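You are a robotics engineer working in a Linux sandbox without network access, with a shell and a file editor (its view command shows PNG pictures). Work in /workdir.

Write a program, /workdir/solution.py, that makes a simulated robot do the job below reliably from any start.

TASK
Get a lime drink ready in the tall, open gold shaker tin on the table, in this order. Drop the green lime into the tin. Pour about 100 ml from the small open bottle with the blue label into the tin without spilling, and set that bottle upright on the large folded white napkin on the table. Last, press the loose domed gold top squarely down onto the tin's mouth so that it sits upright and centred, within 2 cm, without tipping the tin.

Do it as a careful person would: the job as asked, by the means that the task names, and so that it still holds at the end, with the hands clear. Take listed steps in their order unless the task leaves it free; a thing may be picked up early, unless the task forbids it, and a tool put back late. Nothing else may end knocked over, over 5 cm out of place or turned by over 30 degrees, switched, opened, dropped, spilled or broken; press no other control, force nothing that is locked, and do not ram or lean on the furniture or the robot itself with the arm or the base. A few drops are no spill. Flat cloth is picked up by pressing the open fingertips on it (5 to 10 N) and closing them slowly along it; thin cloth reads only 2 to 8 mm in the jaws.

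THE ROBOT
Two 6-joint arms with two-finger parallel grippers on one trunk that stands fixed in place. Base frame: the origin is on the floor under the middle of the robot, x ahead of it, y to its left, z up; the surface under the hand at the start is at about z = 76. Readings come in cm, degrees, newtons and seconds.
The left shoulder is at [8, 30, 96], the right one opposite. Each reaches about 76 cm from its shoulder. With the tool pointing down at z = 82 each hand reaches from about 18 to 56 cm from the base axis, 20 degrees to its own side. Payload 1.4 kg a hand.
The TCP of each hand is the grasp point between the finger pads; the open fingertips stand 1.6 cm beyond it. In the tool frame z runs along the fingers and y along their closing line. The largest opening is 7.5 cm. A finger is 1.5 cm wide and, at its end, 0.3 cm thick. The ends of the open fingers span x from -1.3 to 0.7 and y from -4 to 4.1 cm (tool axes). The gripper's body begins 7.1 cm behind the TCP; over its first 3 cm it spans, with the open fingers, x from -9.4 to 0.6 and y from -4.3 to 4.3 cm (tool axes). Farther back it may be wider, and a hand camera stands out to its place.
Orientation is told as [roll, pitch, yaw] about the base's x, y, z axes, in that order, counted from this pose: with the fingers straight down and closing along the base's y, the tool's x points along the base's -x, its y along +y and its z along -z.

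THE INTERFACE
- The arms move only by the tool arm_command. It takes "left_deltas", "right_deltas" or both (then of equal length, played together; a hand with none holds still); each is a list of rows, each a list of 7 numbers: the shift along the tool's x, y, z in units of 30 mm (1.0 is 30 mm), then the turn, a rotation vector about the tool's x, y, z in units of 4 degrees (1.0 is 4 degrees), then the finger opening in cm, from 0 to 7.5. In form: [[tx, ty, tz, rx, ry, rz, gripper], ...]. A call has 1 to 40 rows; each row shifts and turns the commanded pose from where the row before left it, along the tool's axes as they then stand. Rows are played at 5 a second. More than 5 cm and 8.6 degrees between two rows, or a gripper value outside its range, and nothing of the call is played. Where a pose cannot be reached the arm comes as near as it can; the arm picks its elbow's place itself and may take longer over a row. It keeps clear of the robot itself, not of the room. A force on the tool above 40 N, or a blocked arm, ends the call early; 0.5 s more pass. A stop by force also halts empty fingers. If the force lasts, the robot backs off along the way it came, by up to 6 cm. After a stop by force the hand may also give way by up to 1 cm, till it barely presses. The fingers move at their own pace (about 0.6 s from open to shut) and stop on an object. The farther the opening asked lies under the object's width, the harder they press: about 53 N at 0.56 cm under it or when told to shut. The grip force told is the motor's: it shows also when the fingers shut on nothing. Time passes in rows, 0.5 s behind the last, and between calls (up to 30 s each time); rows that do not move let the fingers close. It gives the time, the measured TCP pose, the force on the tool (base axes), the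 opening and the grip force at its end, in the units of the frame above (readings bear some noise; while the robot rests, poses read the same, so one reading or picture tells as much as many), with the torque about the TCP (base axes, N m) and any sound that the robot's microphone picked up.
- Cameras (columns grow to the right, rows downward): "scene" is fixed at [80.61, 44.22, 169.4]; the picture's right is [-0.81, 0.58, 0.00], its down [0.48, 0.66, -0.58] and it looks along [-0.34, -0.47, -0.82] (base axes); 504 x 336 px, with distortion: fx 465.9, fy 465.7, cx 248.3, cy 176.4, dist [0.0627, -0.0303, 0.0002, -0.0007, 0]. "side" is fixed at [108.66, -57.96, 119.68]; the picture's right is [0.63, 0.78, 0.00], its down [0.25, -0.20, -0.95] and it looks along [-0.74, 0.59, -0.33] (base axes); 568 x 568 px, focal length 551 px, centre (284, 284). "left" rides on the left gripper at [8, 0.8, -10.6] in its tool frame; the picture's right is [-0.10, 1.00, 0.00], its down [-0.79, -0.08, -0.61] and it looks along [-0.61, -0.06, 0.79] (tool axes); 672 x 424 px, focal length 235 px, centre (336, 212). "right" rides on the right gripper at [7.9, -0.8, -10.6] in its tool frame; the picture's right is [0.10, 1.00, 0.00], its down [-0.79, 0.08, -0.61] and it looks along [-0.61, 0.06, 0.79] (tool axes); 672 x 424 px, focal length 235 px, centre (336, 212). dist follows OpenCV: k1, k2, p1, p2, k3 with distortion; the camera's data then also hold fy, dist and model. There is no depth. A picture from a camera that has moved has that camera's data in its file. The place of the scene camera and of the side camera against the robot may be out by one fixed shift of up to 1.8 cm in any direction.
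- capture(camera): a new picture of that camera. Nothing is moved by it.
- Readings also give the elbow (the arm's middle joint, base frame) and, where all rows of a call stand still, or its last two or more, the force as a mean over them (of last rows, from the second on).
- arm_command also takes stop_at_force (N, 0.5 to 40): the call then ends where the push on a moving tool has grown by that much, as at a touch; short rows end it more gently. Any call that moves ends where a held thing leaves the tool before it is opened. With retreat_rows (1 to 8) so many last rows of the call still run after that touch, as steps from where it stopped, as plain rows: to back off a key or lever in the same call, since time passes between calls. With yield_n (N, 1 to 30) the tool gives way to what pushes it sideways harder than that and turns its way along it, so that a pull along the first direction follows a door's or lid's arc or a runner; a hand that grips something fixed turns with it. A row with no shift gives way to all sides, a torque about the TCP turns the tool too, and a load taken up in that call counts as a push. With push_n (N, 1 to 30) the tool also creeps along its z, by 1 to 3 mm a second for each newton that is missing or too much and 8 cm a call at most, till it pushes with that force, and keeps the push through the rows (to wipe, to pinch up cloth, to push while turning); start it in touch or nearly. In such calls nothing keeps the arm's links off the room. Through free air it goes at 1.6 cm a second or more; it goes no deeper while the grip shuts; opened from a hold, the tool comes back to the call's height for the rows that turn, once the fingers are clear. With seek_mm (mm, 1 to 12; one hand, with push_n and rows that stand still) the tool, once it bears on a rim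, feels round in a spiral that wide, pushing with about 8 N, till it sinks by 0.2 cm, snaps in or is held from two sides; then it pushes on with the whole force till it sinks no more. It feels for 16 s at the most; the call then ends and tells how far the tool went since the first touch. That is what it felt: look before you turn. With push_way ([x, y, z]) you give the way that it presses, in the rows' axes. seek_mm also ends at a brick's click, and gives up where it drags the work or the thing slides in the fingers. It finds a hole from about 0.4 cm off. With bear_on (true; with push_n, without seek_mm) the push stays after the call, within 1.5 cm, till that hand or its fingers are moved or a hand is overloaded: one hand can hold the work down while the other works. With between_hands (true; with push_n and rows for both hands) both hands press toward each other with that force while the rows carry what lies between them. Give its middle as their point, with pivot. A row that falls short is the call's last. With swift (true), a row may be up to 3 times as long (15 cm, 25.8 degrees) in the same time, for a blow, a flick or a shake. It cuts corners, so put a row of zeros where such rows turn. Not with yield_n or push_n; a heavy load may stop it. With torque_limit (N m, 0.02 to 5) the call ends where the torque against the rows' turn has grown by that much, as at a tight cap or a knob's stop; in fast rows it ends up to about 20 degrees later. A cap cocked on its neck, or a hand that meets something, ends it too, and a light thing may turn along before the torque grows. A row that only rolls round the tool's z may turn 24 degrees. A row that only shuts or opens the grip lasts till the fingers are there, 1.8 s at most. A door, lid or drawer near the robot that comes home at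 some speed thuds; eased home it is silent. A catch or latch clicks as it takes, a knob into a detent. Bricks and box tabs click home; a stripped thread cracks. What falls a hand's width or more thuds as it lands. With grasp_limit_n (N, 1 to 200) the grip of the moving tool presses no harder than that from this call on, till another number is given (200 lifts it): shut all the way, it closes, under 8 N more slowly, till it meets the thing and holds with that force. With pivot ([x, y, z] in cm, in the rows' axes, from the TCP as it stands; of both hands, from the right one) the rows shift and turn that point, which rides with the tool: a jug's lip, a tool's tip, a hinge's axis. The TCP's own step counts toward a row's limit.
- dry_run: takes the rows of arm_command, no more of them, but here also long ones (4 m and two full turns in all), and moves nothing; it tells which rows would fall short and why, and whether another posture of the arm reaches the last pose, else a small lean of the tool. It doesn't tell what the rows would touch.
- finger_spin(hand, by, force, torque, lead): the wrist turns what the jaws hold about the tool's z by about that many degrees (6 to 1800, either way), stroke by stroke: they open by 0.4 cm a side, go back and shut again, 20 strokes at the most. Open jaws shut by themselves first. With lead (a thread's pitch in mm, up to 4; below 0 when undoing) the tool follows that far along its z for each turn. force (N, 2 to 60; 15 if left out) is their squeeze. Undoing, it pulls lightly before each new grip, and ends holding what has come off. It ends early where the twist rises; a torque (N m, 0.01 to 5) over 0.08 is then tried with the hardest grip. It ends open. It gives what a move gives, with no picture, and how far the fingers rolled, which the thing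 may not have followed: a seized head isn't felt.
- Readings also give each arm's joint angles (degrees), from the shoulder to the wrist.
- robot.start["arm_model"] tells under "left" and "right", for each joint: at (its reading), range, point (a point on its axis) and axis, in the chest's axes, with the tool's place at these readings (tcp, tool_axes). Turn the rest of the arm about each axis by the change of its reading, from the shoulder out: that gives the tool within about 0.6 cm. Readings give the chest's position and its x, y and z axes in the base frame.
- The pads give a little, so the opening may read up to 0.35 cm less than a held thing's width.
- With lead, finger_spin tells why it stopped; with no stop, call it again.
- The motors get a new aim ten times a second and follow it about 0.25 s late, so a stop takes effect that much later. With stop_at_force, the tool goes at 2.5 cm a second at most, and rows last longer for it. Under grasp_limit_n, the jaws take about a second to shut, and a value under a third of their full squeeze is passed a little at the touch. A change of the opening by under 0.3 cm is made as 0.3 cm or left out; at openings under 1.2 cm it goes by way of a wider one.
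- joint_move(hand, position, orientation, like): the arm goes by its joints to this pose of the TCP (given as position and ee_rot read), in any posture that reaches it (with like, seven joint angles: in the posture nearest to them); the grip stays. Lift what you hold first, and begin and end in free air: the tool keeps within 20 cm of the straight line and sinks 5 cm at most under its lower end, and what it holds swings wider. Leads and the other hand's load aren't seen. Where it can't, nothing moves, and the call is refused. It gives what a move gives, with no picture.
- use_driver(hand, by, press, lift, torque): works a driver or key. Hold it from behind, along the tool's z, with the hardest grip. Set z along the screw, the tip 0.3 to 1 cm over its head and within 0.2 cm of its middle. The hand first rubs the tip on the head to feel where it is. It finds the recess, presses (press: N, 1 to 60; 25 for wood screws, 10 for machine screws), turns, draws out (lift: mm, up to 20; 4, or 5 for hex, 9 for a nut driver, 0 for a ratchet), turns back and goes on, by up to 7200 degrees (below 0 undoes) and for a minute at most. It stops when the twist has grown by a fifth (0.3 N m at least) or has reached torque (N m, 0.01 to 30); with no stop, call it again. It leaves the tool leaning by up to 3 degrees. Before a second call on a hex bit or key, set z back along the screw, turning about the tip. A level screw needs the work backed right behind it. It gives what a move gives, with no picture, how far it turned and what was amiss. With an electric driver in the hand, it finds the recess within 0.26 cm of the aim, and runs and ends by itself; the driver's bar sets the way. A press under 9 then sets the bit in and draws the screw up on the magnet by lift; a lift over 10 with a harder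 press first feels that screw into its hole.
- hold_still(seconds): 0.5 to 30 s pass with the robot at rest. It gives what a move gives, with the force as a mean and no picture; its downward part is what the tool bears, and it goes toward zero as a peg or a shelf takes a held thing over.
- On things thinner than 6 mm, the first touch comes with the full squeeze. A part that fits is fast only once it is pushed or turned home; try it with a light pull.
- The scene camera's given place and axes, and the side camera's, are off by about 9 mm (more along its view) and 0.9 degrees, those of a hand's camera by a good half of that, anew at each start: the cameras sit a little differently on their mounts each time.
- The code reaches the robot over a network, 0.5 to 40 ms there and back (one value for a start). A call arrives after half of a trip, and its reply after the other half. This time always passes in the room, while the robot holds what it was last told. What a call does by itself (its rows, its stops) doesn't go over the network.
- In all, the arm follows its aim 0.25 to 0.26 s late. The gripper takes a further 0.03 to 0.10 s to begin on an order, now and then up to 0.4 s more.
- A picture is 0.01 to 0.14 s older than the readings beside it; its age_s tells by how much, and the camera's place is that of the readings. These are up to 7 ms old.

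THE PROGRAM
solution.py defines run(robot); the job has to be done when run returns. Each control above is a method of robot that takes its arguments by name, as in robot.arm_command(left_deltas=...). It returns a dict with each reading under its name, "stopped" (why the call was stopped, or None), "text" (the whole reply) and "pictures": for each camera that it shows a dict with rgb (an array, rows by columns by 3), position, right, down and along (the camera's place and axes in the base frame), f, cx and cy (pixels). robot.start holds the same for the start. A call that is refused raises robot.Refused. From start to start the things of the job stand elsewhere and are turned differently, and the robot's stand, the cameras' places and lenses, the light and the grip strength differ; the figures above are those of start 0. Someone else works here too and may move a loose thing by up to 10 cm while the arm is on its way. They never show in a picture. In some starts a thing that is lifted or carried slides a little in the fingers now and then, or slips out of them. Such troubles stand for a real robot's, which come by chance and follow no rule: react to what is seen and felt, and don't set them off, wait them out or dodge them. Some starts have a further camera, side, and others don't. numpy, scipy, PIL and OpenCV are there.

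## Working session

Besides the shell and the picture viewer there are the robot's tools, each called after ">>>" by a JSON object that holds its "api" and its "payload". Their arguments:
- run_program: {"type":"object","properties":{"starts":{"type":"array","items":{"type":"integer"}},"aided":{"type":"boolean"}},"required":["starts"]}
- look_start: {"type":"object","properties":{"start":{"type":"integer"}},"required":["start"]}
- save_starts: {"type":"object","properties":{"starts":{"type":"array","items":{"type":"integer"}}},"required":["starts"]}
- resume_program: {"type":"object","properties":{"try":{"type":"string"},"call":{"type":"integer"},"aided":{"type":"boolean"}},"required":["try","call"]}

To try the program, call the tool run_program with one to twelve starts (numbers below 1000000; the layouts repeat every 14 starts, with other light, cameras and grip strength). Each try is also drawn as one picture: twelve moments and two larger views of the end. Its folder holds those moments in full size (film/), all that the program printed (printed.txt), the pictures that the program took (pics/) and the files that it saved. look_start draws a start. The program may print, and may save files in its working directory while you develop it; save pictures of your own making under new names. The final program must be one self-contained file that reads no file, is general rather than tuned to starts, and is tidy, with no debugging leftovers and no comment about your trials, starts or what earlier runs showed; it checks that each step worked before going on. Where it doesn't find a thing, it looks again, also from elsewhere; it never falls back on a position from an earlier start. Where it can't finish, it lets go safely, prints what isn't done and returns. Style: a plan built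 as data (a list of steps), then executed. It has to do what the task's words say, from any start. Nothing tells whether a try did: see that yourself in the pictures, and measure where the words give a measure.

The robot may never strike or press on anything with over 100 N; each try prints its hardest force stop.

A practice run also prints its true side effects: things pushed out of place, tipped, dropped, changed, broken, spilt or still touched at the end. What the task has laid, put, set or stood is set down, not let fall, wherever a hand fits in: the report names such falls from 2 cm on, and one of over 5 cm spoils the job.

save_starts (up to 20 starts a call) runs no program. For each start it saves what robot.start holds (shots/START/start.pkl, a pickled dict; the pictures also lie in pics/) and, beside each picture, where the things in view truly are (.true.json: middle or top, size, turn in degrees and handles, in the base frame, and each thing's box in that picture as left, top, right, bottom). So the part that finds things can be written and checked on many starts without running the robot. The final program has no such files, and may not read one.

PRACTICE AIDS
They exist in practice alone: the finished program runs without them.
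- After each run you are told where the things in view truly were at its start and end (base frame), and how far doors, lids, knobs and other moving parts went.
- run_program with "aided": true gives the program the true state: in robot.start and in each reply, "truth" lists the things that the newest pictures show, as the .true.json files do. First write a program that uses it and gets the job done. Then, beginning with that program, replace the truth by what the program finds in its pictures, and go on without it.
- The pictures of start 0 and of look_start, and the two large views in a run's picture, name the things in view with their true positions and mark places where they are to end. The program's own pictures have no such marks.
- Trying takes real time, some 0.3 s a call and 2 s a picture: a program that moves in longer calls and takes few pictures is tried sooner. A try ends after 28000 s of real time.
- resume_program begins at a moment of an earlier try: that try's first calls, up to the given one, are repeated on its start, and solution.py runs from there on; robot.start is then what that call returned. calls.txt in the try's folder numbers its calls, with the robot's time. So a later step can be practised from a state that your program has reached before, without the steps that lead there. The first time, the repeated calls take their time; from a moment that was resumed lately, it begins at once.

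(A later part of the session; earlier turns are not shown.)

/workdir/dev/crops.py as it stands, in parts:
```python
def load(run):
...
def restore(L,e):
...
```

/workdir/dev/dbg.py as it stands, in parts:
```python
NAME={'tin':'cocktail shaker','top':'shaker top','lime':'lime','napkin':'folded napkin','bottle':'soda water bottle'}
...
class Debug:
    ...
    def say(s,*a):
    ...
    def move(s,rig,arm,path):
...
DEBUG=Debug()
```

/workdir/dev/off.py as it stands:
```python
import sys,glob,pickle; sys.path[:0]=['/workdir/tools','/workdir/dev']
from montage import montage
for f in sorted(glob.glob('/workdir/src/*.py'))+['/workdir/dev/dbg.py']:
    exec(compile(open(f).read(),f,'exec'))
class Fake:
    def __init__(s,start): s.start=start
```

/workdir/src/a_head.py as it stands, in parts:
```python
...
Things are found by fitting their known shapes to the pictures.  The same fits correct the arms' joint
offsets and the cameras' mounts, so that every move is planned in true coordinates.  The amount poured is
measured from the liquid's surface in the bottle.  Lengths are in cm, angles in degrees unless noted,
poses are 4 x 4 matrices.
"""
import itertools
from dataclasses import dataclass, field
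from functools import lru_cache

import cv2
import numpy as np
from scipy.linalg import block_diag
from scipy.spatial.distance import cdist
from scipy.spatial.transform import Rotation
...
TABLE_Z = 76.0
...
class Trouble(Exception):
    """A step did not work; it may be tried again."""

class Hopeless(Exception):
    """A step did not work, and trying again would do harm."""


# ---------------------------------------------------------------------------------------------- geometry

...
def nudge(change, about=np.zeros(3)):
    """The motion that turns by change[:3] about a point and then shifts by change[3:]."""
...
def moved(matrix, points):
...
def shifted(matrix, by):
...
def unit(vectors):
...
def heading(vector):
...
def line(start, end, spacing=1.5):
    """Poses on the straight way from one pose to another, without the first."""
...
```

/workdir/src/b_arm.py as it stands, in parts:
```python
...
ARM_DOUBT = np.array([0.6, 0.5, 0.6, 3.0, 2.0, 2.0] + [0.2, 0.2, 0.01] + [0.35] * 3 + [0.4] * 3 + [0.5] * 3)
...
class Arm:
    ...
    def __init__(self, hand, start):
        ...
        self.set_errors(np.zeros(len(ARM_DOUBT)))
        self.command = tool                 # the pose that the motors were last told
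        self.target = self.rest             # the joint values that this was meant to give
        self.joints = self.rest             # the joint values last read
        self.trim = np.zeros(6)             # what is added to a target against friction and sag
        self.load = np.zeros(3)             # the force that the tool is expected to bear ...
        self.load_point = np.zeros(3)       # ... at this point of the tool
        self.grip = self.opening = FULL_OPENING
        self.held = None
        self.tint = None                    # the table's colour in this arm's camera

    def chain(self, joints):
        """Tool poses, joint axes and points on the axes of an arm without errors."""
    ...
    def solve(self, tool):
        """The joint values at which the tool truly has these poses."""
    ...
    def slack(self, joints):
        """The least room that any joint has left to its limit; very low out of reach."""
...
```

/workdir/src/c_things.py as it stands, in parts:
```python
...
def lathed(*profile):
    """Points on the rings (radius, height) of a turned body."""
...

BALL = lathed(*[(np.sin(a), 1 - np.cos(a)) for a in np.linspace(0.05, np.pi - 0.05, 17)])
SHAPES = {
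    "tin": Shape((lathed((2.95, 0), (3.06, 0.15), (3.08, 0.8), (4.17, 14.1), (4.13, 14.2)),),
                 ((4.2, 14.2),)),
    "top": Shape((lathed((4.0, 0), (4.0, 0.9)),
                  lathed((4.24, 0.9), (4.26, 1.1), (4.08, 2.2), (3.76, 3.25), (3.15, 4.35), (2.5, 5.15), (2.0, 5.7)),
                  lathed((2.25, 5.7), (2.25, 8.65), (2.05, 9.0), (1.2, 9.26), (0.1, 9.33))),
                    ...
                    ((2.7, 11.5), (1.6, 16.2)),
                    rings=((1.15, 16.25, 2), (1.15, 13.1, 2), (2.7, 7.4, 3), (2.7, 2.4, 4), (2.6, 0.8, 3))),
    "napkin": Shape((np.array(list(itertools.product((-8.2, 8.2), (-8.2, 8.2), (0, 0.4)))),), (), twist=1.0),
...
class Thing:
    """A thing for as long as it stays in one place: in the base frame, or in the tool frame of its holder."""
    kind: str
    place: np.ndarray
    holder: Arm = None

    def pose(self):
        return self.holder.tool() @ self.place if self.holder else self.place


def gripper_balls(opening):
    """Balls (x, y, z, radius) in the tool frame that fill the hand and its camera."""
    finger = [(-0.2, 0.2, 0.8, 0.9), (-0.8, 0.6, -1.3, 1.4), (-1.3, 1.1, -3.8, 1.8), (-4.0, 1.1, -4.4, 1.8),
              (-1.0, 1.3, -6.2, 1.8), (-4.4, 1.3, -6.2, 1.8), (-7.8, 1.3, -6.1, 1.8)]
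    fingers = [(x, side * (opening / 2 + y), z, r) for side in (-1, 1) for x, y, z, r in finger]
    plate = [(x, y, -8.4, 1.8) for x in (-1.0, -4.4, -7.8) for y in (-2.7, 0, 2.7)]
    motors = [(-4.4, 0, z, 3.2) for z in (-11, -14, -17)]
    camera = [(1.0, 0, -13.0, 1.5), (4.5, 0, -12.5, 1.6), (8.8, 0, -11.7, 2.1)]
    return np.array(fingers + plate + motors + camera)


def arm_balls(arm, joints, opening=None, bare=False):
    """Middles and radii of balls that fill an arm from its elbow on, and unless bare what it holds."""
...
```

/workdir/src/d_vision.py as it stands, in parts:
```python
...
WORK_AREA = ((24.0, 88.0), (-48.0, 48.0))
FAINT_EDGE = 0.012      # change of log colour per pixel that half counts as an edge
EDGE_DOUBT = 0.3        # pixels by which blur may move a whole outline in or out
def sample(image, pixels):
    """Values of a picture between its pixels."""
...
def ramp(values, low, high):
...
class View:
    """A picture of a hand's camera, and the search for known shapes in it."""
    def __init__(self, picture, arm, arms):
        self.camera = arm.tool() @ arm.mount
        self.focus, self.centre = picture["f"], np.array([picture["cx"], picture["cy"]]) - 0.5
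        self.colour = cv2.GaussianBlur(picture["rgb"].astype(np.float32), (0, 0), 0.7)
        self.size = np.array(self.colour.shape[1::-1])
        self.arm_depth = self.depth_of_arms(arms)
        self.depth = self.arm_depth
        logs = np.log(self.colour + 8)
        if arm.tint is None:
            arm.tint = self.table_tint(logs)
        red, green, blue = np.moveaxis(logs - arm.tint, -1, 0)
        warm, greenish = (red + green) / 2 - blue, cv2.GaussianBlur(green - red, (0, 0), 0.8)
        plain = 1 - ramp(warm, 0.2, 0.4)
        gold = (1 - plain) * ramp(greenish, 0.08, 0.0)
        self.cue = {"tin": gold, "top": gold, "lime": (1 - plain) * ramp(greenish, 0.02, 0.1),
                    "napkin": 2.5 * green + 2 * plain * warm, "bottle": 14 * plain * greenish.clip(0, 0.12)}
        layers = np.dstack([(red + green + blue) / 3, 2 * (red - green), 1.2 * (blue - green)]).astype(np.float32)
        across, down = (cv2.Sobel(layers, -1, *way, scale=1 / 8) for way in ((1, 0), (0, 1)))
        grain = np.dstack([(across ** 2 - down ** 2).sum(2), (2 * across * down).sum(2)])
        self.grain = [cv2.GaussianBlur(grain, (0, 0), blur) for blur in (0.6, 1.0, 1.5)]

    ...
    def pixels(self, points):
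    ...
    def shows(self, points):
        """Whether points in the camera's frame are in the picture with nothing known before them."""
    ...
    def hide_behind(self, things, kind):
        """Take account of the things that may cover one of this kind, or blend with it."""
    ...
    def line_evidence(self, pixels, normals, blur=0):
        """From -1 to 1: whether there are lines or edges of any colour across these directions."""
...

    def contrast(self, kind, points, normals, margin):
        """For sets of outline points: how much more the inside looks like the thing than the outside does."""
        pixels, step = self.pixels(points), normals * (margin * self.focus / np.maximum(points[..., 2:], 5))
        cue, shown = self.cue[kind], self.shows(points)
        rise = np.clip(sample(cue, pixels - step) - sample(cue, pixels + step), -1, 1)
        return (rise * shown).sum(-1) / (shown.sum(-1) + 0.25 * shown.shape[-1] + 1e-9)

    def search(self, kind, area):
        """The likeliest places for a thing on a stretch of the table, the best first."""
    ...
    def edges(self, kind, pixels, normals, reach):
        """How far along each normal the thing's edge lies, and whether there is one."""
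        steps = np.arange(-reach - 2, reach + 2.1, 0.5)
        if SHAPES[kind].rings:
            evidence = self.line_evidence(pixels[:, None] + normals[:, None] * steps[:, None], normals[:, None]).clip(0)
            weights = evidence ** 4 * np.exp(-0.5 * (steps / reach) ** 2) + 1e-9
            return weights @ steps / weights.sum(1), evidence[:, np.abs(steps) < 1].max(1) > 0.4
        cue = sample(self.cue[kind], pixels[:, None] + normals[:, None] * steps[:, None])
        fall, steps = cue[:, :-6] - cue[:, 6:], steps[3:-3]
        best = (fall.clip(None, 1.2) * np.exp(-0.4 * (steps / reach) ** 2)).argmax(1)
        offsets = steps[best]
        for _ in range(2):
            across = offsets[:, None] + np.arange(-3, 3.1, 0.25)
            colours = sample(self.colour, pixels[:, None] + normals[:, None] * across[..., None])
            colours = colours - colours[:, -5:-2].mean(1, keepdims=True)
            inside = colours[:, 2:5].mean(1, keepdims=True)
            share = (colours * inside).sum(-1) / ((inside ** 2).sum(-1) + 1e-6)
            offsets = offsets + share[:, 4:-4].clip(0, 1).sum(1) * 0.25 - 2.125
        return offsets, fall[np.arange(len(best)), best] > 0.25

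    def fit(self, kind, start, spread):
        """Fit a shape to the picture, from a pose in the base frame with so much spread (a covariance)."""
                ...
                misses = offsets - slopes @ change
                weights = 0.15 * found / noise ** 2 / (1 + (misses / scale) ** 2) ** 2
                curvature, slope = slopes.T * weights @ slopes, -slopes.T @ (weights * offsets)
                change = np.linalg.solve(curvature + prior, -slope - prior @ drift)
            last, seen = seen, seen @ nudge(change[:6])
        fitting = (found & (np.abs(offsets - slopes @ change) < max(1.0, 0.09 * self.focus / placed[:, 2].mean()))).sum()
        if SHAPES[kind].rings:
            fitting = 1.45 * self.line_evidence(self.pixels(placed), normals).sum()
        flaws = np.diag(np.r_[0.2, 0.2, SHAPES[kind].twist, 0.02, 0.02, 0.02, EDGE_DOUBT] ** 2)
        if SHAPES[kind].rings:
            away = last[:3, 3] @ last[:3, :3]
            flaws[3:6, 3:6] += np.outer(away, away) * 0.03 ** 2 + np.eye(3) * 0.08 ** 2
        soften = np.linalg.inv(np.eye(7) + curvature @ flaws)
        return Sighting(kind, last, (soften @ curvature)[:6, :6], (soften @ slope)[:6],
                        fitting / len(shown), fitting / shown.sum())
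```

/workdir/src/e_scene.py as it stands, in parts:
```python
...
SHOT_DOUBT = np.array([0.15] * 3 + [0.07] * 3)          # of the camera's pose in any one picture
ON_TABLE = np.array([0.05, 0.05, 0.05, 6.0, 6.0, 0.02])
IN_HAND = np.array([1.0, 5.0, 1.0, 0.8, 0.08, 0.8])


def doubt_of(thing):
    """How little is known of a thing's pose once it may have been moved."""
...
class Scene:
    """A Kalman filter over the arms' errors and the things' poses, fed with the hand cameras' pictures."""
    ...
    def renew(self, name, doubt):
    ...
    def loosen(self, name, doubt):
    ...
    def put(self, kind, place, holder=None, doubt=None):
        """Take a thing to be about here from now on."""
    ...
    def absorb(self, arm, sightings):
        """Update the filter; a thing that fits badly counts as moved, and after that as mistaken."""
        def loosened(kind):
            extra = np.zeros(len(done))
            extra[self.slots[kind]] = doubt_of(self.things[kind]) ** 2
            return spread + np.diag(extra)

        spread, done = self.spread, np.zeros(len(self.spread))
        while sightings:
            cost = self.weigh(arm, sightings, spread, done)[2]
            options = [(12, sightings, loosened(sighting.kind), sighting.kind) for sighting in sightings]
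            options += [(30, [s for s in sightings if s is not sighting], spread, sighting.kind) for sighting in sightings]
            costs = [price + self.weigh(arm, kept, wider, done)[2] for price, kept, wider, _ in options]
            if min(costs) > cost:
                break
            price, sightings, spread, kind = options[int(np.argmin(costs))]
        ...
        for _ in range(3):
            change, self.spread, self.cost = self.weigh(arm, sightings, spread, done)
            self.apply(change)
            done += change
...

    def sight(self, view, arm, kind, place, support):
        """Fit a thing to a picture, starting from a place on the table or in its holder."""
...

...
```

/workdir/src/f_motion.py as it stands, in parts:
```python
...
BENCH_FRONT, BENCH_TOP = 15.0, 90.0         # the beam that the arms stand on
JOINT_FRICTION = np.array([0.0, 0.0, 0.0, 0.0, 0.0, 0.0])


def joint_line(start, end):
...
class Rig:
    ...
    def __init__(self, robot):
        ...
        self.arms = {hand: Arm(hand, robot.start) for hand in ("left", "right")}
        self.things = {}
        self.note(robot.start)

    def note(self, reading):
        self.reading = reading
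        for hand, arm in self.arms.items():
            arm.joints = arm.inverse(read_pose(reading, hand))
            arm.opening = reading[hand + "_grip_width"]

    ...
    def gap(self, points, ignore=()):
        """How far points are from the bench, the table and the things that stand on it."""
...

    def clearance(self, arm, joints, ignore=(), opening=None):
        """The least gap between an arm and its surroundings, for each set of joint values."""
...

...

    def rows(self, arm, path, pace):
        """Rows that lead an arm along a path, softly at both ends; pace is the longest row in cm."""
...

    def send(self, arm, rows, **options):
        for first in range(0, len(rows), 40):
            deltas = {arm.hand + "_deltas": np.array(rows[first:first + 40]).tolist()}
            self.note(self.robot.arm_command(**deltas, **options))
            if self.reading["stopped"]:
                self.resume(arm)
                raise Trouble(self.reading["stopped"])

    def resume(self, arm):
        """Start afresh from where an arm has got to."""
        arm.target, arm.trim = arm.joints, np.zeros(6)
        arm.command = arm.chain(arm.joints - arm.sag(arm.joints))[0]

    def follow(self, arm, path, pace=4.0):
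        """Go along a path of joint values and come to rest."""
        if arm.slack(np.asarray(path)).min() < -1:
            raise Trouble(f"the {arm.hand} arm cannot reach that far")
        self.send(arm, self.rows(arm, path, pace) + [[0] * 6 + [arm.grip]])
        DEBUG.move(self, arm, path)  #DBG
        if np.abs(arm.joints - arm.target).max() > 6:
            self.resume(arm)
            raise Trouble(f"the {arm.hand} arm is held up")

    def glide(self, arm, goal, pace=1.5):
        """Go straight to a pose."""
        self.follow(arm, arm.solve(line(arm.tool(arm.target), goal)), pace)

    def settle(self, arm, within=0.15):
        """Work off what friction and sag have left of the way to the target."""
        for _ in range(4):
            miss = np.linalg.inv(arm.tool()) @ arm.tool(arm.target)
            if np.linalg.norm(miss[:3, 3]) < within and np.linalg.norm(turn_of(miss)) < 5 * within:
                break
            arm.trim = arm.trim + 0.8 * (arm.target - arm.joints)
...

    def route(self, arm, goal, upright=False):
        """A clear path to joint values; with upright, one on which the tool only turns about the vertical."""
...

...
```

```bash
cd /workdir && cat > dev/t31.py <<'EOF'
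exec(open('/workdir/dev/off.py').read()); exec(open('/workdir/dev/crops.py').read())
import os
from multiprocessing import Pool
RUNS=['013_start22','013_start23']+['014_start%d'%k for k in (24,25,26,28)]+['015_start%d'%k for k in (27,29,30,31,32,33,34,35,36,37)]
def extra(view,a,seen):
    logs=np.log(view.colour+8)-a.tint; blue=(logs[...,2]-logs[...,0]).astype(np.float32)
    P=moved(seen,lathed(*[(2.6,h) for h in (3,4,5,6,6.8)])); s=view.shows(P); b=sample(blue,view.pixels(P)).reshape(5,48); s=s.reshape(5,48)
    col=(ramp(b,0.05,0.18)*s).sum(0); n=s.sum(0); k=np.ones(20)
    con=lambda x:np.convolve(np.r_[x,x[:19]],k,'valid')
    lab=(con(col)/(con(n)+5)).max()
    O=moved(seen,lathed(*[(4.2,h) for h in (3,5,7)])); eye=np.linalg.inv(seen)[:3,3]
    return lab
def work(run):
    L,E=load(run); tint={}; out=[]; true=None
    for e in E:
        rig=restore(L,e); a=rig.arms[e['hand']]; a.tint=tint.get(a.hand); t=rig.things.get('bottle')
        if t and t.holder: continue
        tr=[x for x in e['truth'] or [] if x['name']==NAME['bottle']]
        if tr: true=np.array(tr[0]['centre'])
        elif true is None: continue
        if true[2]>84.3: continue
        v=View(e['pic'],a,rig.arms.values()); tint[a.hand]=a.tint
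        sc=Scene(rig); sc.spread=e['spread']; sc.tried=[]; v.hide_behind(rig.things.values(),'bottle')
        d=v.camera[:3,3]-true; dist=np.linalg.norm(d); el=np.degrees(np.arcsin(d[2]/dist))
        for j,place in enumerate([pose(place=[*true[:2],76])]+v.search('bottle',WORK_AREA)):
            sc.tried=[]; sc.sight(v,a,'bottle',place,0); s=sc.tried[0]
            if s is None: continue
            T=v.camera@s.seen; out.append((run,e['n'],j,dist,el,np.linalg.norm(T[:2,3]-true[:2]),s.support,s.match,extra(v,a,s.seen),*T[:2,3]))
    return out
if __name__=='__main__':
    with Pool(2) as p: R=sum(p.map(work,RUNS),[])
    pickle.dump(R,open('out/botbench.pkl','wb'))
EOF
time python3 dev/t31.py; cat > dev/t32.py <<'EOF'
import pickle,numpy as np,cv2
R=pickle.load(open('/workdir/out/botbench.pkl','rb')); A=np.array([r[2:] for r in R],float)
j,dist,el,err,sup,mat,lab=A.T[:7]
im=np.full((500,1500,3),255,np.uint8)
for k,(x,y,xr,yr) in enumerate([(dist,mat,(0,90),(0,1.3)),(lab,mat,(0,1),(0,1.3)),(lab,sup,(0,1),(0,1.3))]):
    for g in np.arange(0,1.3,.1): cv2.line(im,(500*k,int(500-g/1.3*500)),(500*k+490,int(500-g/1.3*500)),(230,230,230)); cv2.putText(im,'%.1f'%g,(500*k,int(500-g/1.3*500)),0,.35,(0,0,0))
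    for g in np.linspace(0,1,10 if k==0 else 11): cv2.putText(im,'%.1f'%(xr[1]*g),(int(500*k+g*470),495),0,.35,(0,0,0))
    for i in np.argsort(err):
        c=(0,160,0) if err[i]<1.5 else (0,170,255) if err[i]<3 else (255,0,0) if err[i]<8 else (0,0,255)
        cv2.circle(im,(int(500*k+x[i]/xr[1]*470),int(500-y[i]/1.3*500)),2,c,-1)
cv2.imwrite('/workdir/out/m1.png',im)
for r in R:
    if r[5]>3 and r[7]>0.6: print(r[0],r[1],r[2],np.round(r[3:],2))
print(len(R))
EOF
python3 dev/t32.py
```

```text
014_start24 1 1 [ 63.93  30.01   3.62   0.57   0.6    0.56  43.34 -26.95]
014_start24 4 3 [33.46 51.34 71.16  0.28  0.67  0.37 87.57 33.22]
014_start24 13 2 [ 29.06  24.85  19.7    0.31   0.67   0.    32.3  -38.66]
014_start24 13 3 [ 29.06  24.85  14.33   0.36   0.7    0.    33.97 -32.23]
014_start25 1 0 [ 61.82  31.44   4.17   0.72   0.72   0.92  41.66 -28.42]
014_start25 1 1 [ 61.82  31.44   4.53   0.69   0.69   0.9   41.76 -28.78]
014_start25 1 3 [ 61.82  31.44   4.43   0.71   0.71   0.9   41.79 -28.65]
014_start25 8 1 [5.951e+01 9.200e+00 7.613e+01 2.100e-01 6.200e-01 3.000e-02 8.372e+01
 3.724e+01]
014_start25 10 1 [5.633e+01 2.010e+00 3.730e+01 3.500e-01 6.400e-01 2.000e-02 3.088e+01
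 1.147e+01]
014_start25 11 1 [ 57.42  11.32   3.01   0.66   0.66   0.95  39.46 -27.81]
014_start25 13 1 [ 36.93  18.41   5.95   0.38   0.93   0.    34.29 -27.48]
014_start25 13 3 [ 36.93  18.41   7.49   0.37   0.82   0.    34.44 -30.23]
014_start26 1 0 [51.4  38.64  3.1   0.45  1.02  0.86 52.54 -3.6 ]
014_start26 1 1 [51.4  38.64  3.8   0.4   1.03  0.81 53.3  -4.29]
014_start26 10 1 [27.76  3.03 28.65  0.27  0.65  0.07 47.19 24.36]
014_start28 6 2 [34.78 44.01 38.99  0.3   0.69  0.   73.44 17.64]
014_start28 9 2 [25.02  5.42 68.44  0.61  0.61  0.   86.16 44.78]
014_start28 10 1 [ 24.    -2.54   9.43   0.35   0.86   0.95  53.48 -20.63]
014_start28 10 3 [ 24.    -2.54   9.79   0.33   0.79   0.95  53.67 -20.93]
014_start28 12 2 [22.97 56.03 34.99  0.3   0.74  0.   71.91 13.68]
014_start28 13 1 [ 25.72  27.2    8.7    0.28   0.65   0.    57.23 -10.79]
014_start28 15 1 [23.55 12.88 36.66  0.38  0.66  0.   70.93 16.65]
014_start28 15 2 [2.355e+01 1.288e+01 3.291e+01 3.400e-01 6.100e-01 1.000e-02 6.669e+01
 1.506e+01]
014_start28 15 3 [23.55 12.88 48.27  0.53  0.64  0.   84.06 20.35]
014_start28 22 1 [ 13.82 -15.19  21.14   0.39   0.78   0.    61.28   4.49]
015_start27 11 1 [ 1.371e+01 -1.429e+01  1.527e+01  3.500e-01  6.000e-01  2.000e-02
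  6.709e+01 -4.178e+01]
015_start27 11 2 [ 1.371e+01 -1.429e+01  1.853e+01  3.600e-01  6.100e-01  5.000e-02
  7.048e+01 -4.255e+01]
015_start30 4 1 [33.25 51.41 77.21  0.28  0.77  0.16 86.92 39.3 ]
015_start30 4 3 [ 33.25  51.41  54.12   0.18   0.64   0.    89.29 -13.19]
015_start30 8 2 [27.24 39.64 80.97  0.73  0.73  0.12 88.08 43.29]
015_start32 1 2 [ 60.25  32.53   3.57   0.62   0.62   0.82  45.76 -24.  ]
015_start33 1 1 [ 66.89  28.57   3.43   0.62   0.62   0.84  52.5  -28.92]
015_start33 1 3 [ 66.89  28.57   4.99   0.62   0.62   0.79  53.34 -30.36]
015_start33 3 3 [ 72.06  21.28   3.28   0.62   0.62   0.89  54.49 -27.85]
015_start33 5 1 [ 55.97  25.55   4.7    0.42   0.64   0.67  55.51 -28.84]
015_start33 7 2 [27.24 40.86 56.57  0.22  0.77  0.   77.43 25.13]
015_start33 11 3 [ 14.17 -17.8   34.75   0.51   0.64   0.16  80.35  -5.11]
015_start34 5 3 [ 48.04  30.16   3.19   0.22   0.65   0.89  58.23 -12.53]
718
real	1m22.291s
user	2m37.506s
sys	0m2.301s
```

View /workdir/out/m1.png

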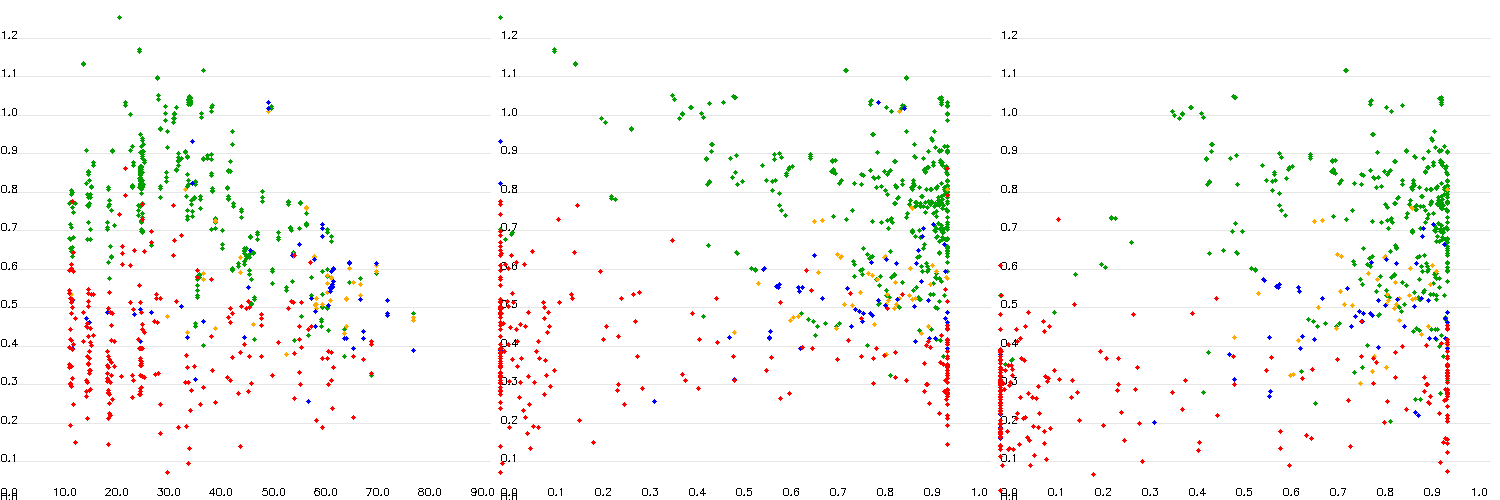

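```bash
cd /workdir && mkdir -p old && cp -r src old/src_v1 && python3 - <<'EOF'
import re
def sub(path, a, b):
    s=open(path).read(); assert s.count(a)==1,(path,a,s.count(a)); open(path,'w').write(s.replace(a,b))
p='/workdir/src/a_head.py'
sub(p,'''class Hopeless(Exception):
    """A step did not work, and trying again would do harm."""


''','')
sub(p,'''import itertools
from dataclasses import dataclass, field
from functools import lru_cache
''','''import itertools
from collections.abc import Callable
from contextlib import suppress
from dataclasses import dataclass
from functools import lru_cache
''')
sub(p,'''offsets and the cameras' mounts, so that every move is planned in true coordinates.  The amount poured is
measured from the liquid's surface in the bottle.  Lengths are in cm, angles in degrees unless noted,
poses are 4 x 4 matrices.''','''offsets and the cameras' mounts, so that every move is planned in true coordinates.  The soda's level is
read from the pictures, and the bottle is tilted to the angle at which it keeps just 100 ml less.
Lengths are in cm, angles in degrees unless noted, poses are 4 x 4 matrices.''')
p='/workdir/src/c_things.py'
sub(p,'''    finger = [(-0.2, 0.2, 0.8, 0.9), (-0.8, 0.6, -1.3, 1.4), (-1.3, 1.1, -3.8, 1.8), (-4.0, 1.1, -4.4, 1.8),
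              (-1.0, 1.3, -6.2, 1.8), (-4.4, 1.3, -6.2, 1.8), (-7.8, 1.3, -6.1, 1.8)]''',
'''    finger = [(-0.3, -0.1, 0.8, 0.9), (-0.7, 0.0, -1.3, 1.4), (-1.0, 0.4, -3.7, 1.7), (-3.7, 0.2, -4.2, 1.8),
              (-0.3, 1.5, -6.0, 1.3), (-3.0, 0.8, -6.2, 1.8), (-5.6, 0.3, -6.2, 1.8), (-8.2, 0.0, -6.0, 1.8)]''')
sub(p,'''rings=((1.15, 16.25, 2), (1.15, 13.1, 2), (2.7, 7.4, 3), (2.7, 2.4, 4), (2.6, 0.8, 3))),''',
'''rings=((1.15, 16.25, 2), (1.15, 13.1, 2), (2.7, LABEL[1], 3), (2.7, LABEL[0], 4), (2.6, 0.8, 3))),''')
sub(p,'''BALL = lathed(''','''LABEL = (2.4, 7.4)          # heights of the edges of the bottle's label, which goes half way round
BALL = lathed(''')
sub(p,'''    holder: Arm = None
''','''    holder: Arm = None
    lost: bool = False      # it was last known here, but has to be looked for
''')
p='/workdir/src/d_vision.py'
sub(p,'''FAINT_EDGE =''','''GLASS_RANGE = 50.0      # from farther off the bottle's lines are too fine to go by
FAINT_EDGE =''')
sub(p,'''        self.cue = {"tin": gold, "top": gold, "lime": (1 - plain) * ramp(greenish, 0.02, 0.1),
                    "napkin": 2.5 * green + 2 * plain * warm, "bottle": 14 * plain * greenish.clip(0, 0.12)}
''','''        self.cue = {"tin": gold, "top": gold, "lime": (1 - plain) * ramp(greenish, 0.02, 0.1),
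                    "napkin": 2.5 * green + 2 * plain * warm, "bottle": 14 * plain * greenish.clip(0, 0.12),
                    "label": blue - red, "soda": cv2.GaussianBlur(green - 0.39 * red - 0.61 * blue, (0, 0), 0.6)}
''')
sub(p,'''    def contrast(self, kind, points, normals, margin):''','''    def shows_label(self, seen):
        """Whether some stretch of the bottle's wall is blue where the label should be."""
        points = moved(seen, lathed(*[(2.6, height) for height in np.linspace(LABEL[0] + 0.6, LABEL[1] - 0.6, 5)]))
        shown = self.shows(points)
        blue = shown * ramp(sample(self.cue["label"], self.pixels(points)), 0.05, 0.18)
        blue, shown = (uniform_filter1d(values.reshape(5, -1).mean(0), 20, mode="wrap") for values in (blue, shown))
        return (blue / (shown + 0.05)).max() > 0.3

    def contrast(self, kind, points, normals, margin):''')
sub(p,'''        if SHAPES[kind].rings:
            fitting = 1.45 * self.line_evidence(self.pixels(placed), normals).sum()
        flaws = np.diag(np.r_[0.2, 0.2, SHAPES[kind].twist, 0.02, 0.02, 0.02, EDGE_DOUBT] ** 2)
        if SHAPES[kind].rings:
            away = last[:3, 3] @ last[:3, :3]
''','''        flaws = np.diag(np.r_[0.2, 0.2, SHAPES[kind].twist, 0.02, 0.02, 0.02, EDGE_DOUBT] ** 2)
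        if SHAPES[kind].rings:
            if np.linalg.norm(moved(last, 8 * Z)) > GLASS_RANGE or not self.shows_label(last):
                return None
            fitting = 1.45 * self.line_evidence(self.pixels(placed), normals).sum()
            away = last[:3, 3] @ last[:3, :3]
''')
sub('/workdir/src/a_head.py','from scipy.spatial.distance','from scipy.ndimage import uniform_filter1d\nfrom scipy.spatial.distance')

p='/workdir/src/e_scene.py'
s=open(p).read()
s=s[:s.index("    def sight(self")]+'''    def sight(self, view, arm, thing, doubt):
        """Fit a thing to a picture, starting from where it may be, which is known within a doubt (a covariance)."""
        slot, spread = self.slots[thing.kind], self.spread.copy()
        spread[slot] = spread[:, slot] = 0
        spread[slot, slot] = doubt + np.diag(np.minimum(doubt_of(thing), [9, 9, 30, 2, 2, 2]) ** 2)
        slopes = self.slopes(arm, thing)
        sighting = view.fit(thing.kind, thing.pose(), slopes.T @ spread @ slopes + np.diag([0.5] * 3 + [0.2] * 3) ** 2)
        self.tried.append(sighting)  #DBG
        return sighting

    def track(self, view, arm, thing):
        """A sighting of a thing about where it was, if the picture bears that out."""
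        slot = self.slots[thing.kind]
        sighting = self.sight(view, arm, thing, self.spread[slot, slot])
        support, match = TRACKING.get(thing.kind, (0.4, 0.6))
        return sighting if sighting and sighting.support > support and sighting.match > match else None

    def find(self, view, arm, kind):
        """Look for a thing where it was, and if it is not there, all around."""
        view.hide_behind(self.things.values(), kind)
        known = self.things.get(kind)
        if known and known.holder:
            return None if SHAPES[kind].rings else self.track(view, arm, known)
        sighting, area = None, WORK_AREA
        if known and not known.lost:
            sighting, area = self.track(view, arm, known), [(middle - 12, middle + 12) for middle in known.place[:2, 3]]
            if sighting and sighting.match > 0.7:
                return sighting
        tracked = sighting
        for place in view.search(kind, area):
            other = self.sight(view, arm, Thing(kind, place), 0)
            if other and other.support > max(0.65, sighting.support + 0.05 if sighting else 0):
                sighting, found = other, place
        if sighting is not tracked and (not known or known.lost or np.linalg.norm((found - known.place)[:3, 3]) > 3):
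            DEBUG.say("    found", kind, found[:3, 3], round(sighting.support, 2))  #DBG
            self.put(kind, found)
        return sighting

    def look(self, arm, kinds):
        """Take a picture with an arm's camera and learn from it; gives the view and the things that it showed."""
        view = View(self.rig.robot.capture(camera=arm.hand)["pictures"][arm.hand], arm, self.rig.arms.values())
        self.tried = []  #DBG
        self.loosen(arm.hand, 0.02 * ARM_DOUBT)
        seen = []
        for glass in (False, True):
            self.renew("shot", SHOT_DOUBT)
            sightings = [self.find(view, arm, kind) for kind in kinds if bool(SHAPES[kind].rings) == glass]
            seen += [sighting.kind for sighting in self.absorb(arm, [s for s in sightings if s])]
            view.camera = arm.tool() @ arm.mount
        DEBUG.look(self, view, arm, seen)  #DBG
        return view, seen
'''
s=s.replace('''IN_HAND = np.array([1.0, 5.0, 1.0, 0.8, 0.08, 0.8])
''','''IN_HAND = np.array([1.0, 5.0, 1.0, 0.8, 0.08, 0.8])
TRACKING = {"bottle": (0.45, 0.45), "napkin": (0.3, 0.7)}        # the least support and match, where unusual
''').replace("change, self.spread, self.cost = self.weigh","change, self.spread, _ = self.weigh")
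open(p,'w').write(s)
EOF
cat > src/e_soda.py <<'EOF'
# ---------------------------------------------------------------------------------------------- the soda

SLICE = 0.05
HEIGHTS = np.arange(0.8, SHAPES["bottle"].height, SLICE)
BORE = np.interp(HEIGHTS, (9.4, 10.0, 10.7, 12.8, 13.1), (2.55, 2.43, 2.15, 1.25, 1.0))      # the bottle's inner radius
VOLUMES = np.cumsum(np.pi * BORE ** 2) * SLICE                                             # ml up to each height
HEAD = 0.3              # how far the soda stands above the lip when it has stopped running


def kept_at(tilt):
    """The ml that stay in the bottle at a tilt."""
    sine, cosine = np.sin(np.radians(tilt)), np.cos(np.radians(tilt))
    chord = np.clip((BORE[-1] - ((SHAPES["bottle"].height - HEIGHTS) * cosine + HEAD) / sine) / BORE, -1, 1)
    return (BORE ** 2 * (np.arccos(chord) - chord * np.sqrt(1 - chord ** 2))).sum() * SLICE


def tilt_keeping(amount):
    tilts = np.arange(100.0, 60.0, -0.5)
    return np.interp(amount, [kept_at(tilt) for tilt in tilts], tilts)


def rings_seen(view, place, angles):
    """Points (height by angle from the near side) inside the bottle's wall, their pixels and outward normals."""
    seen = np.linalg.inv(view.camera) @ place
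    around = np.radians(heading(np.linalg.inv(seen)[:3, 3]) + angles)
    points = np.stack([np.outer(BORE, np.cos(around)), np.outer(BORE, np.sin(around)), np.outer(HEIGHTS, around * 0 + 1)], -1)
    pixels = view.pixels(moved(seen, points))
    normals = unit(np.gradient(pixels, axis=1)[..., ::-1] * [1, -1])
    normals *= np.sign((normals * (pixels - pixels.mean(1, keepdims=True))).sum(-1, keepdims=True))
    return view.shows(moved(seen, points)), pixels, normals


def surface_evidence(view, place):
    """For each height: how much a picture from above shows the soda's surface there, as a greenish disc."""
    angles = np.arange(0, 360, 7.5)
    shown, pixels, normals = rings_seen(view, place, angles)
    weights = shown * np.cos(np.radians(angles)) ** 2
    inside, outside = (sample(view.cue["soda"], pixels + reach * normals) for reach in (-1.7, 1.7))
    evidence = view.line_evidence(pixels, normals) + 1.5 * np.clip((inside - outside) / 0.07, -1, 1)
    return (evidence * weights).sum(1) / (weights.sum(1) + 4) - 0.3 * np.exp(-((HEIGHTS - LABEL[1]) / 0.3) ** 2)


def waterline_evidence(view, place):
    """For each height: how much a close picture from the side shows a level line there, beside the label."""
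    _, pixels, normals = rings_seen(view, place, np.arange(-60, 61, 4))
    under_edge = np.abs(HEIGHTS - LABEL[1] + 0.35) < 0.16
    bare = sample(view.cue["label"], pixels[under_edge]).mean(0) < 0.15
    return view.line_evidence(pixels, normals) @ bare / (bare.sum() + 2)


def amount_shown(evidence, lowest, highest, least):
    """The ml at the best level between two heights; None if there is too little evidence for any."""
    evidence = np.where((HEIGHTS > lowest) & (HEIGHTS < highest), evidence, -1)
    return VOLUMES[evidence.argmax()] if evidence.max() > least else None
EOF
python3 - <<'EOF'
p='/workdir/src/f_motion.py'
s=open(p).read()
def sub(a,b):
    global s
    assert s.count(a)==1,a; s=s.replace(a,b)
sub('''JOINT_FRICTION = np.array([0.0, 0.0, 0.0, 0.0, 0.0, 0.0])
''','''FAR_SIDE = 71.0                             # beyond it may stand tall things that are not kept track of
# The margins that a route should keep, and how fast they should grow per cm from its ends.
MARGINS, GROWTH = np.array([4.0, 14.0, 0.0]), np.array([0.15, 0.35, 0.0])
''')
a=s.index("    def clearance("); b=s.index("    def rows(")
s=s[:a]+'''    def margins(self, arm, joints, ignore=(), opening=None):
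        """For each set of joint values: an arm's gap to all else, its height over the table, its way to the far side.

        Besides kinds of things, ignore may name the table, the arm's load, and the other arm, which is then
        taken to be parked.
        """
        middles, radii = arm_balls(arm, joints, opening, bare="load" in ignore)
        other = self.other(arm)
        other_middles, other_radii = arm_balls(other, other.home if "arm" in ignore else other.joints)
        apart = (cdist(middles.reshape(-1, 3), other_middles) - other_radii - 1.5).min(-1).reshape(middles.shape[:-1])
        margins = np.stack([np.minimum(self.gap(middles, ignore), apart), middles[..., 2] - TABLE_Z,
                            FAR_SIDE - middles[..., 0]], -1)
        return np.nan_to_num((margins - radii[:, None]).min(-2), nan=-99.0)

    def rate(self, arm, tools, ignore=(), opening=None, room=0.6):
        """How easily an arm passes through each of several series of poses; minus infinity if it cannot."""
        joints = arm.solve(np.asarray(tools))
        slack, (gap, _, short) = arm.slack(joints).min(-1), self.margins(arm, joints, ignore, opening).min(-2).T
        ease = np.minimum(gap, 3) + 0.1 * np.minimum(slack, 15) + 0.15 * np.minimum(short, 0)
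        return np.where((slack > 2.5) & (gap > room), ease - 0.01 * np.abs(joints[..., 4]).mean(-1), -np.inf)

'''+s[b:]
a=s.index("    def send("); b=s.index("    def glide(")
s=s[:a]+'''    def send(self, arm, rows, **options):
        for first in range(0, len(rows), 40):
            deltas = {arm.hand + "_deltas": np.array(rows[first:first + 40]).tolist()}
            try:
                self.note(self.robot.arm_command(**deltas, **options))
                stopped = self.reading["stopped"]
            except self.robot.Refused as refusal:
                stopped = str(refusal)
            if stopped:
                arm.command = arm.chain(arm.joints)[0]
                arm.target, arm.trim = arm.joints, np.zeros(6)
                arm.dropped |= "left the tool" in stopped
                raise Trouble(stopped)

    def wait(self, seconds):
        self.note(self.robot.hold_still(seconds=seconds))

    def follow(self, arm, path, pace=4.0):
        """Go along a path of joint values and come to rest."""
        if arm.slack(np.asarray(path)).min() < min(0, arm.slack(arm.target)) - 1:
            raise Trouble(f"the {arm.hand} arm cannot reach that far")
        self.send(arm, self.rows(arm, path, pace) + [[0] * 6 + [arm.grip]])
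        DEBUG.move(self, arm, path)  #DBG
        if np.abs(arm.joints - arm.target).max() > 6:
            self.relax(arm)
            raise Trouble(f"the {arm.hand} arm is held up")

    def relax(self, arm):
        """Stop straining toward the target and stay where the arm has got to."""
        arm.target, arm.trim = arm.joints, np.zeros(6)
        self.send(arm, self.rows(arm, [arm.target], 1.0))

'''+s[b:]
a=s.index("    def route(")
s=s[:a]+'''    @staticmethod
    def stopovers(arm, joints, upright):
        """These joint values, and others above, inward or aside of them from which the way may be freer."""
        tool = arm.tool(joints)
        inward = unit((arm.foot - tool[:3, 3]) * [1, 1, 0])
        stops = arm.solve(np.array([
            nudge(np.r_[Z * swing, 0, 0, 0], arm.foot) @ shifted(tool, Z * up + inward * back)
            for up, back, swing in itertools.product((0, 6, 14), (0, 6, 15), (0, -14, 14))][1:]))
        if not upright:
            stops = np.vstack([stops, arm.home, np.r_[joints[0], arm.home[1:]], np.r_[joints[0], arm.home[1:3], joints[3:]]])
        return np.vstack([joints, stops[arm.slack(stops) > 1]])

    def route(self, arm, goal, upright=False):
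        """The legs of a clear way to joint values, or None; with upright, the tool only turns about the vertical."""
        ends = np.array([arm.target, goal])
        tips, at_ends = arm.tool(ends)[:, :3, 3], self.margins(arm, ends)
        if at_ends[1, 0] < 0.3:
            return None
        outs, ins = (self.stopovers(arm, end, upright) for end in ends)
        stops, last = np.vstack([outs, ins]), len(outs)

        @lru_cache(None)
        def leg(one, other, care):
            start, end = stops[one], stops[other]
            path = arm.solve(line(arm.tool(start), arm.tool(end))) if upright else joint_line(start, end)
            if arm.slack(path).min() < min(0, *arm.slack(ends)) - 0.5:
                return None
            away = cdist(arm.tool(path)[:, :3, 3], tips)[..., None]
            wanted = np.minimum(care * MARGINS, (at_ends - 0.3 + care * GROWTH * away).min(1))
            return path if (self.margins(arm, path) >= wanted).all() else None

        lengths = cdist(stops, stops)
        lengths += 15 * (lengths > 0)
        ways = sorted(itertools.product(range(last), range(last, len(stops))),
                      key=lambda way: lengths[0, way[0]] + lengths[way] + lengths[way[1], last])
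        for care, (out, back) in itertools.product((1, 0.4), ways):
            if all(leg(*pair, care) is not None for pair in ((0, out), (back, last), (out, back))):
                return [leg(*pair, care) for pair in ((0, out), (out, back), (back, last)) if lengths[pair] > 0]
        return None

    def travel(self, arm, goal, upright=False, pace=4.0):
        """Go to joint values by a clear way."""
        legs = self.route(arm, goal, upright)
        if legs is None:
            raise Trouble(f"there is no clear way for the {arm.hand} arm")
        arm.trim = np.zeros(6)
        for path in legs:
            self.follow(arm, path, pace)
'''
sub('''        self.things = {}
        self.note''','''        self.things = {}
        self.thuds = 0
        self.note''')
sub('''        self.reading = reading
''','''        self.reading = reading
        self.thuds += "thud" in reading.get("text", "")
''')
open(p,'w').write(s)
p='/workdir/src/b_arm.py'
s=open(p).read()
sub('''        self.held = None
''','''        self.held = None
        self.dropped = False                # whether that was felt to leave the fingers
        self.around = None                  # the kind of thing that the open fingers may be round
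''')
open(p,'w').write(s)
EOF
grep -h "heard" runs/01[34]*/printed.txt | head -3; grep -n "def capture\|Refused" -r dev/exp1.py | head
```

```text
[ 71.7] !! ['heard: thud']
heard: thud
[ 68.3] !! ['heard: thud']
```

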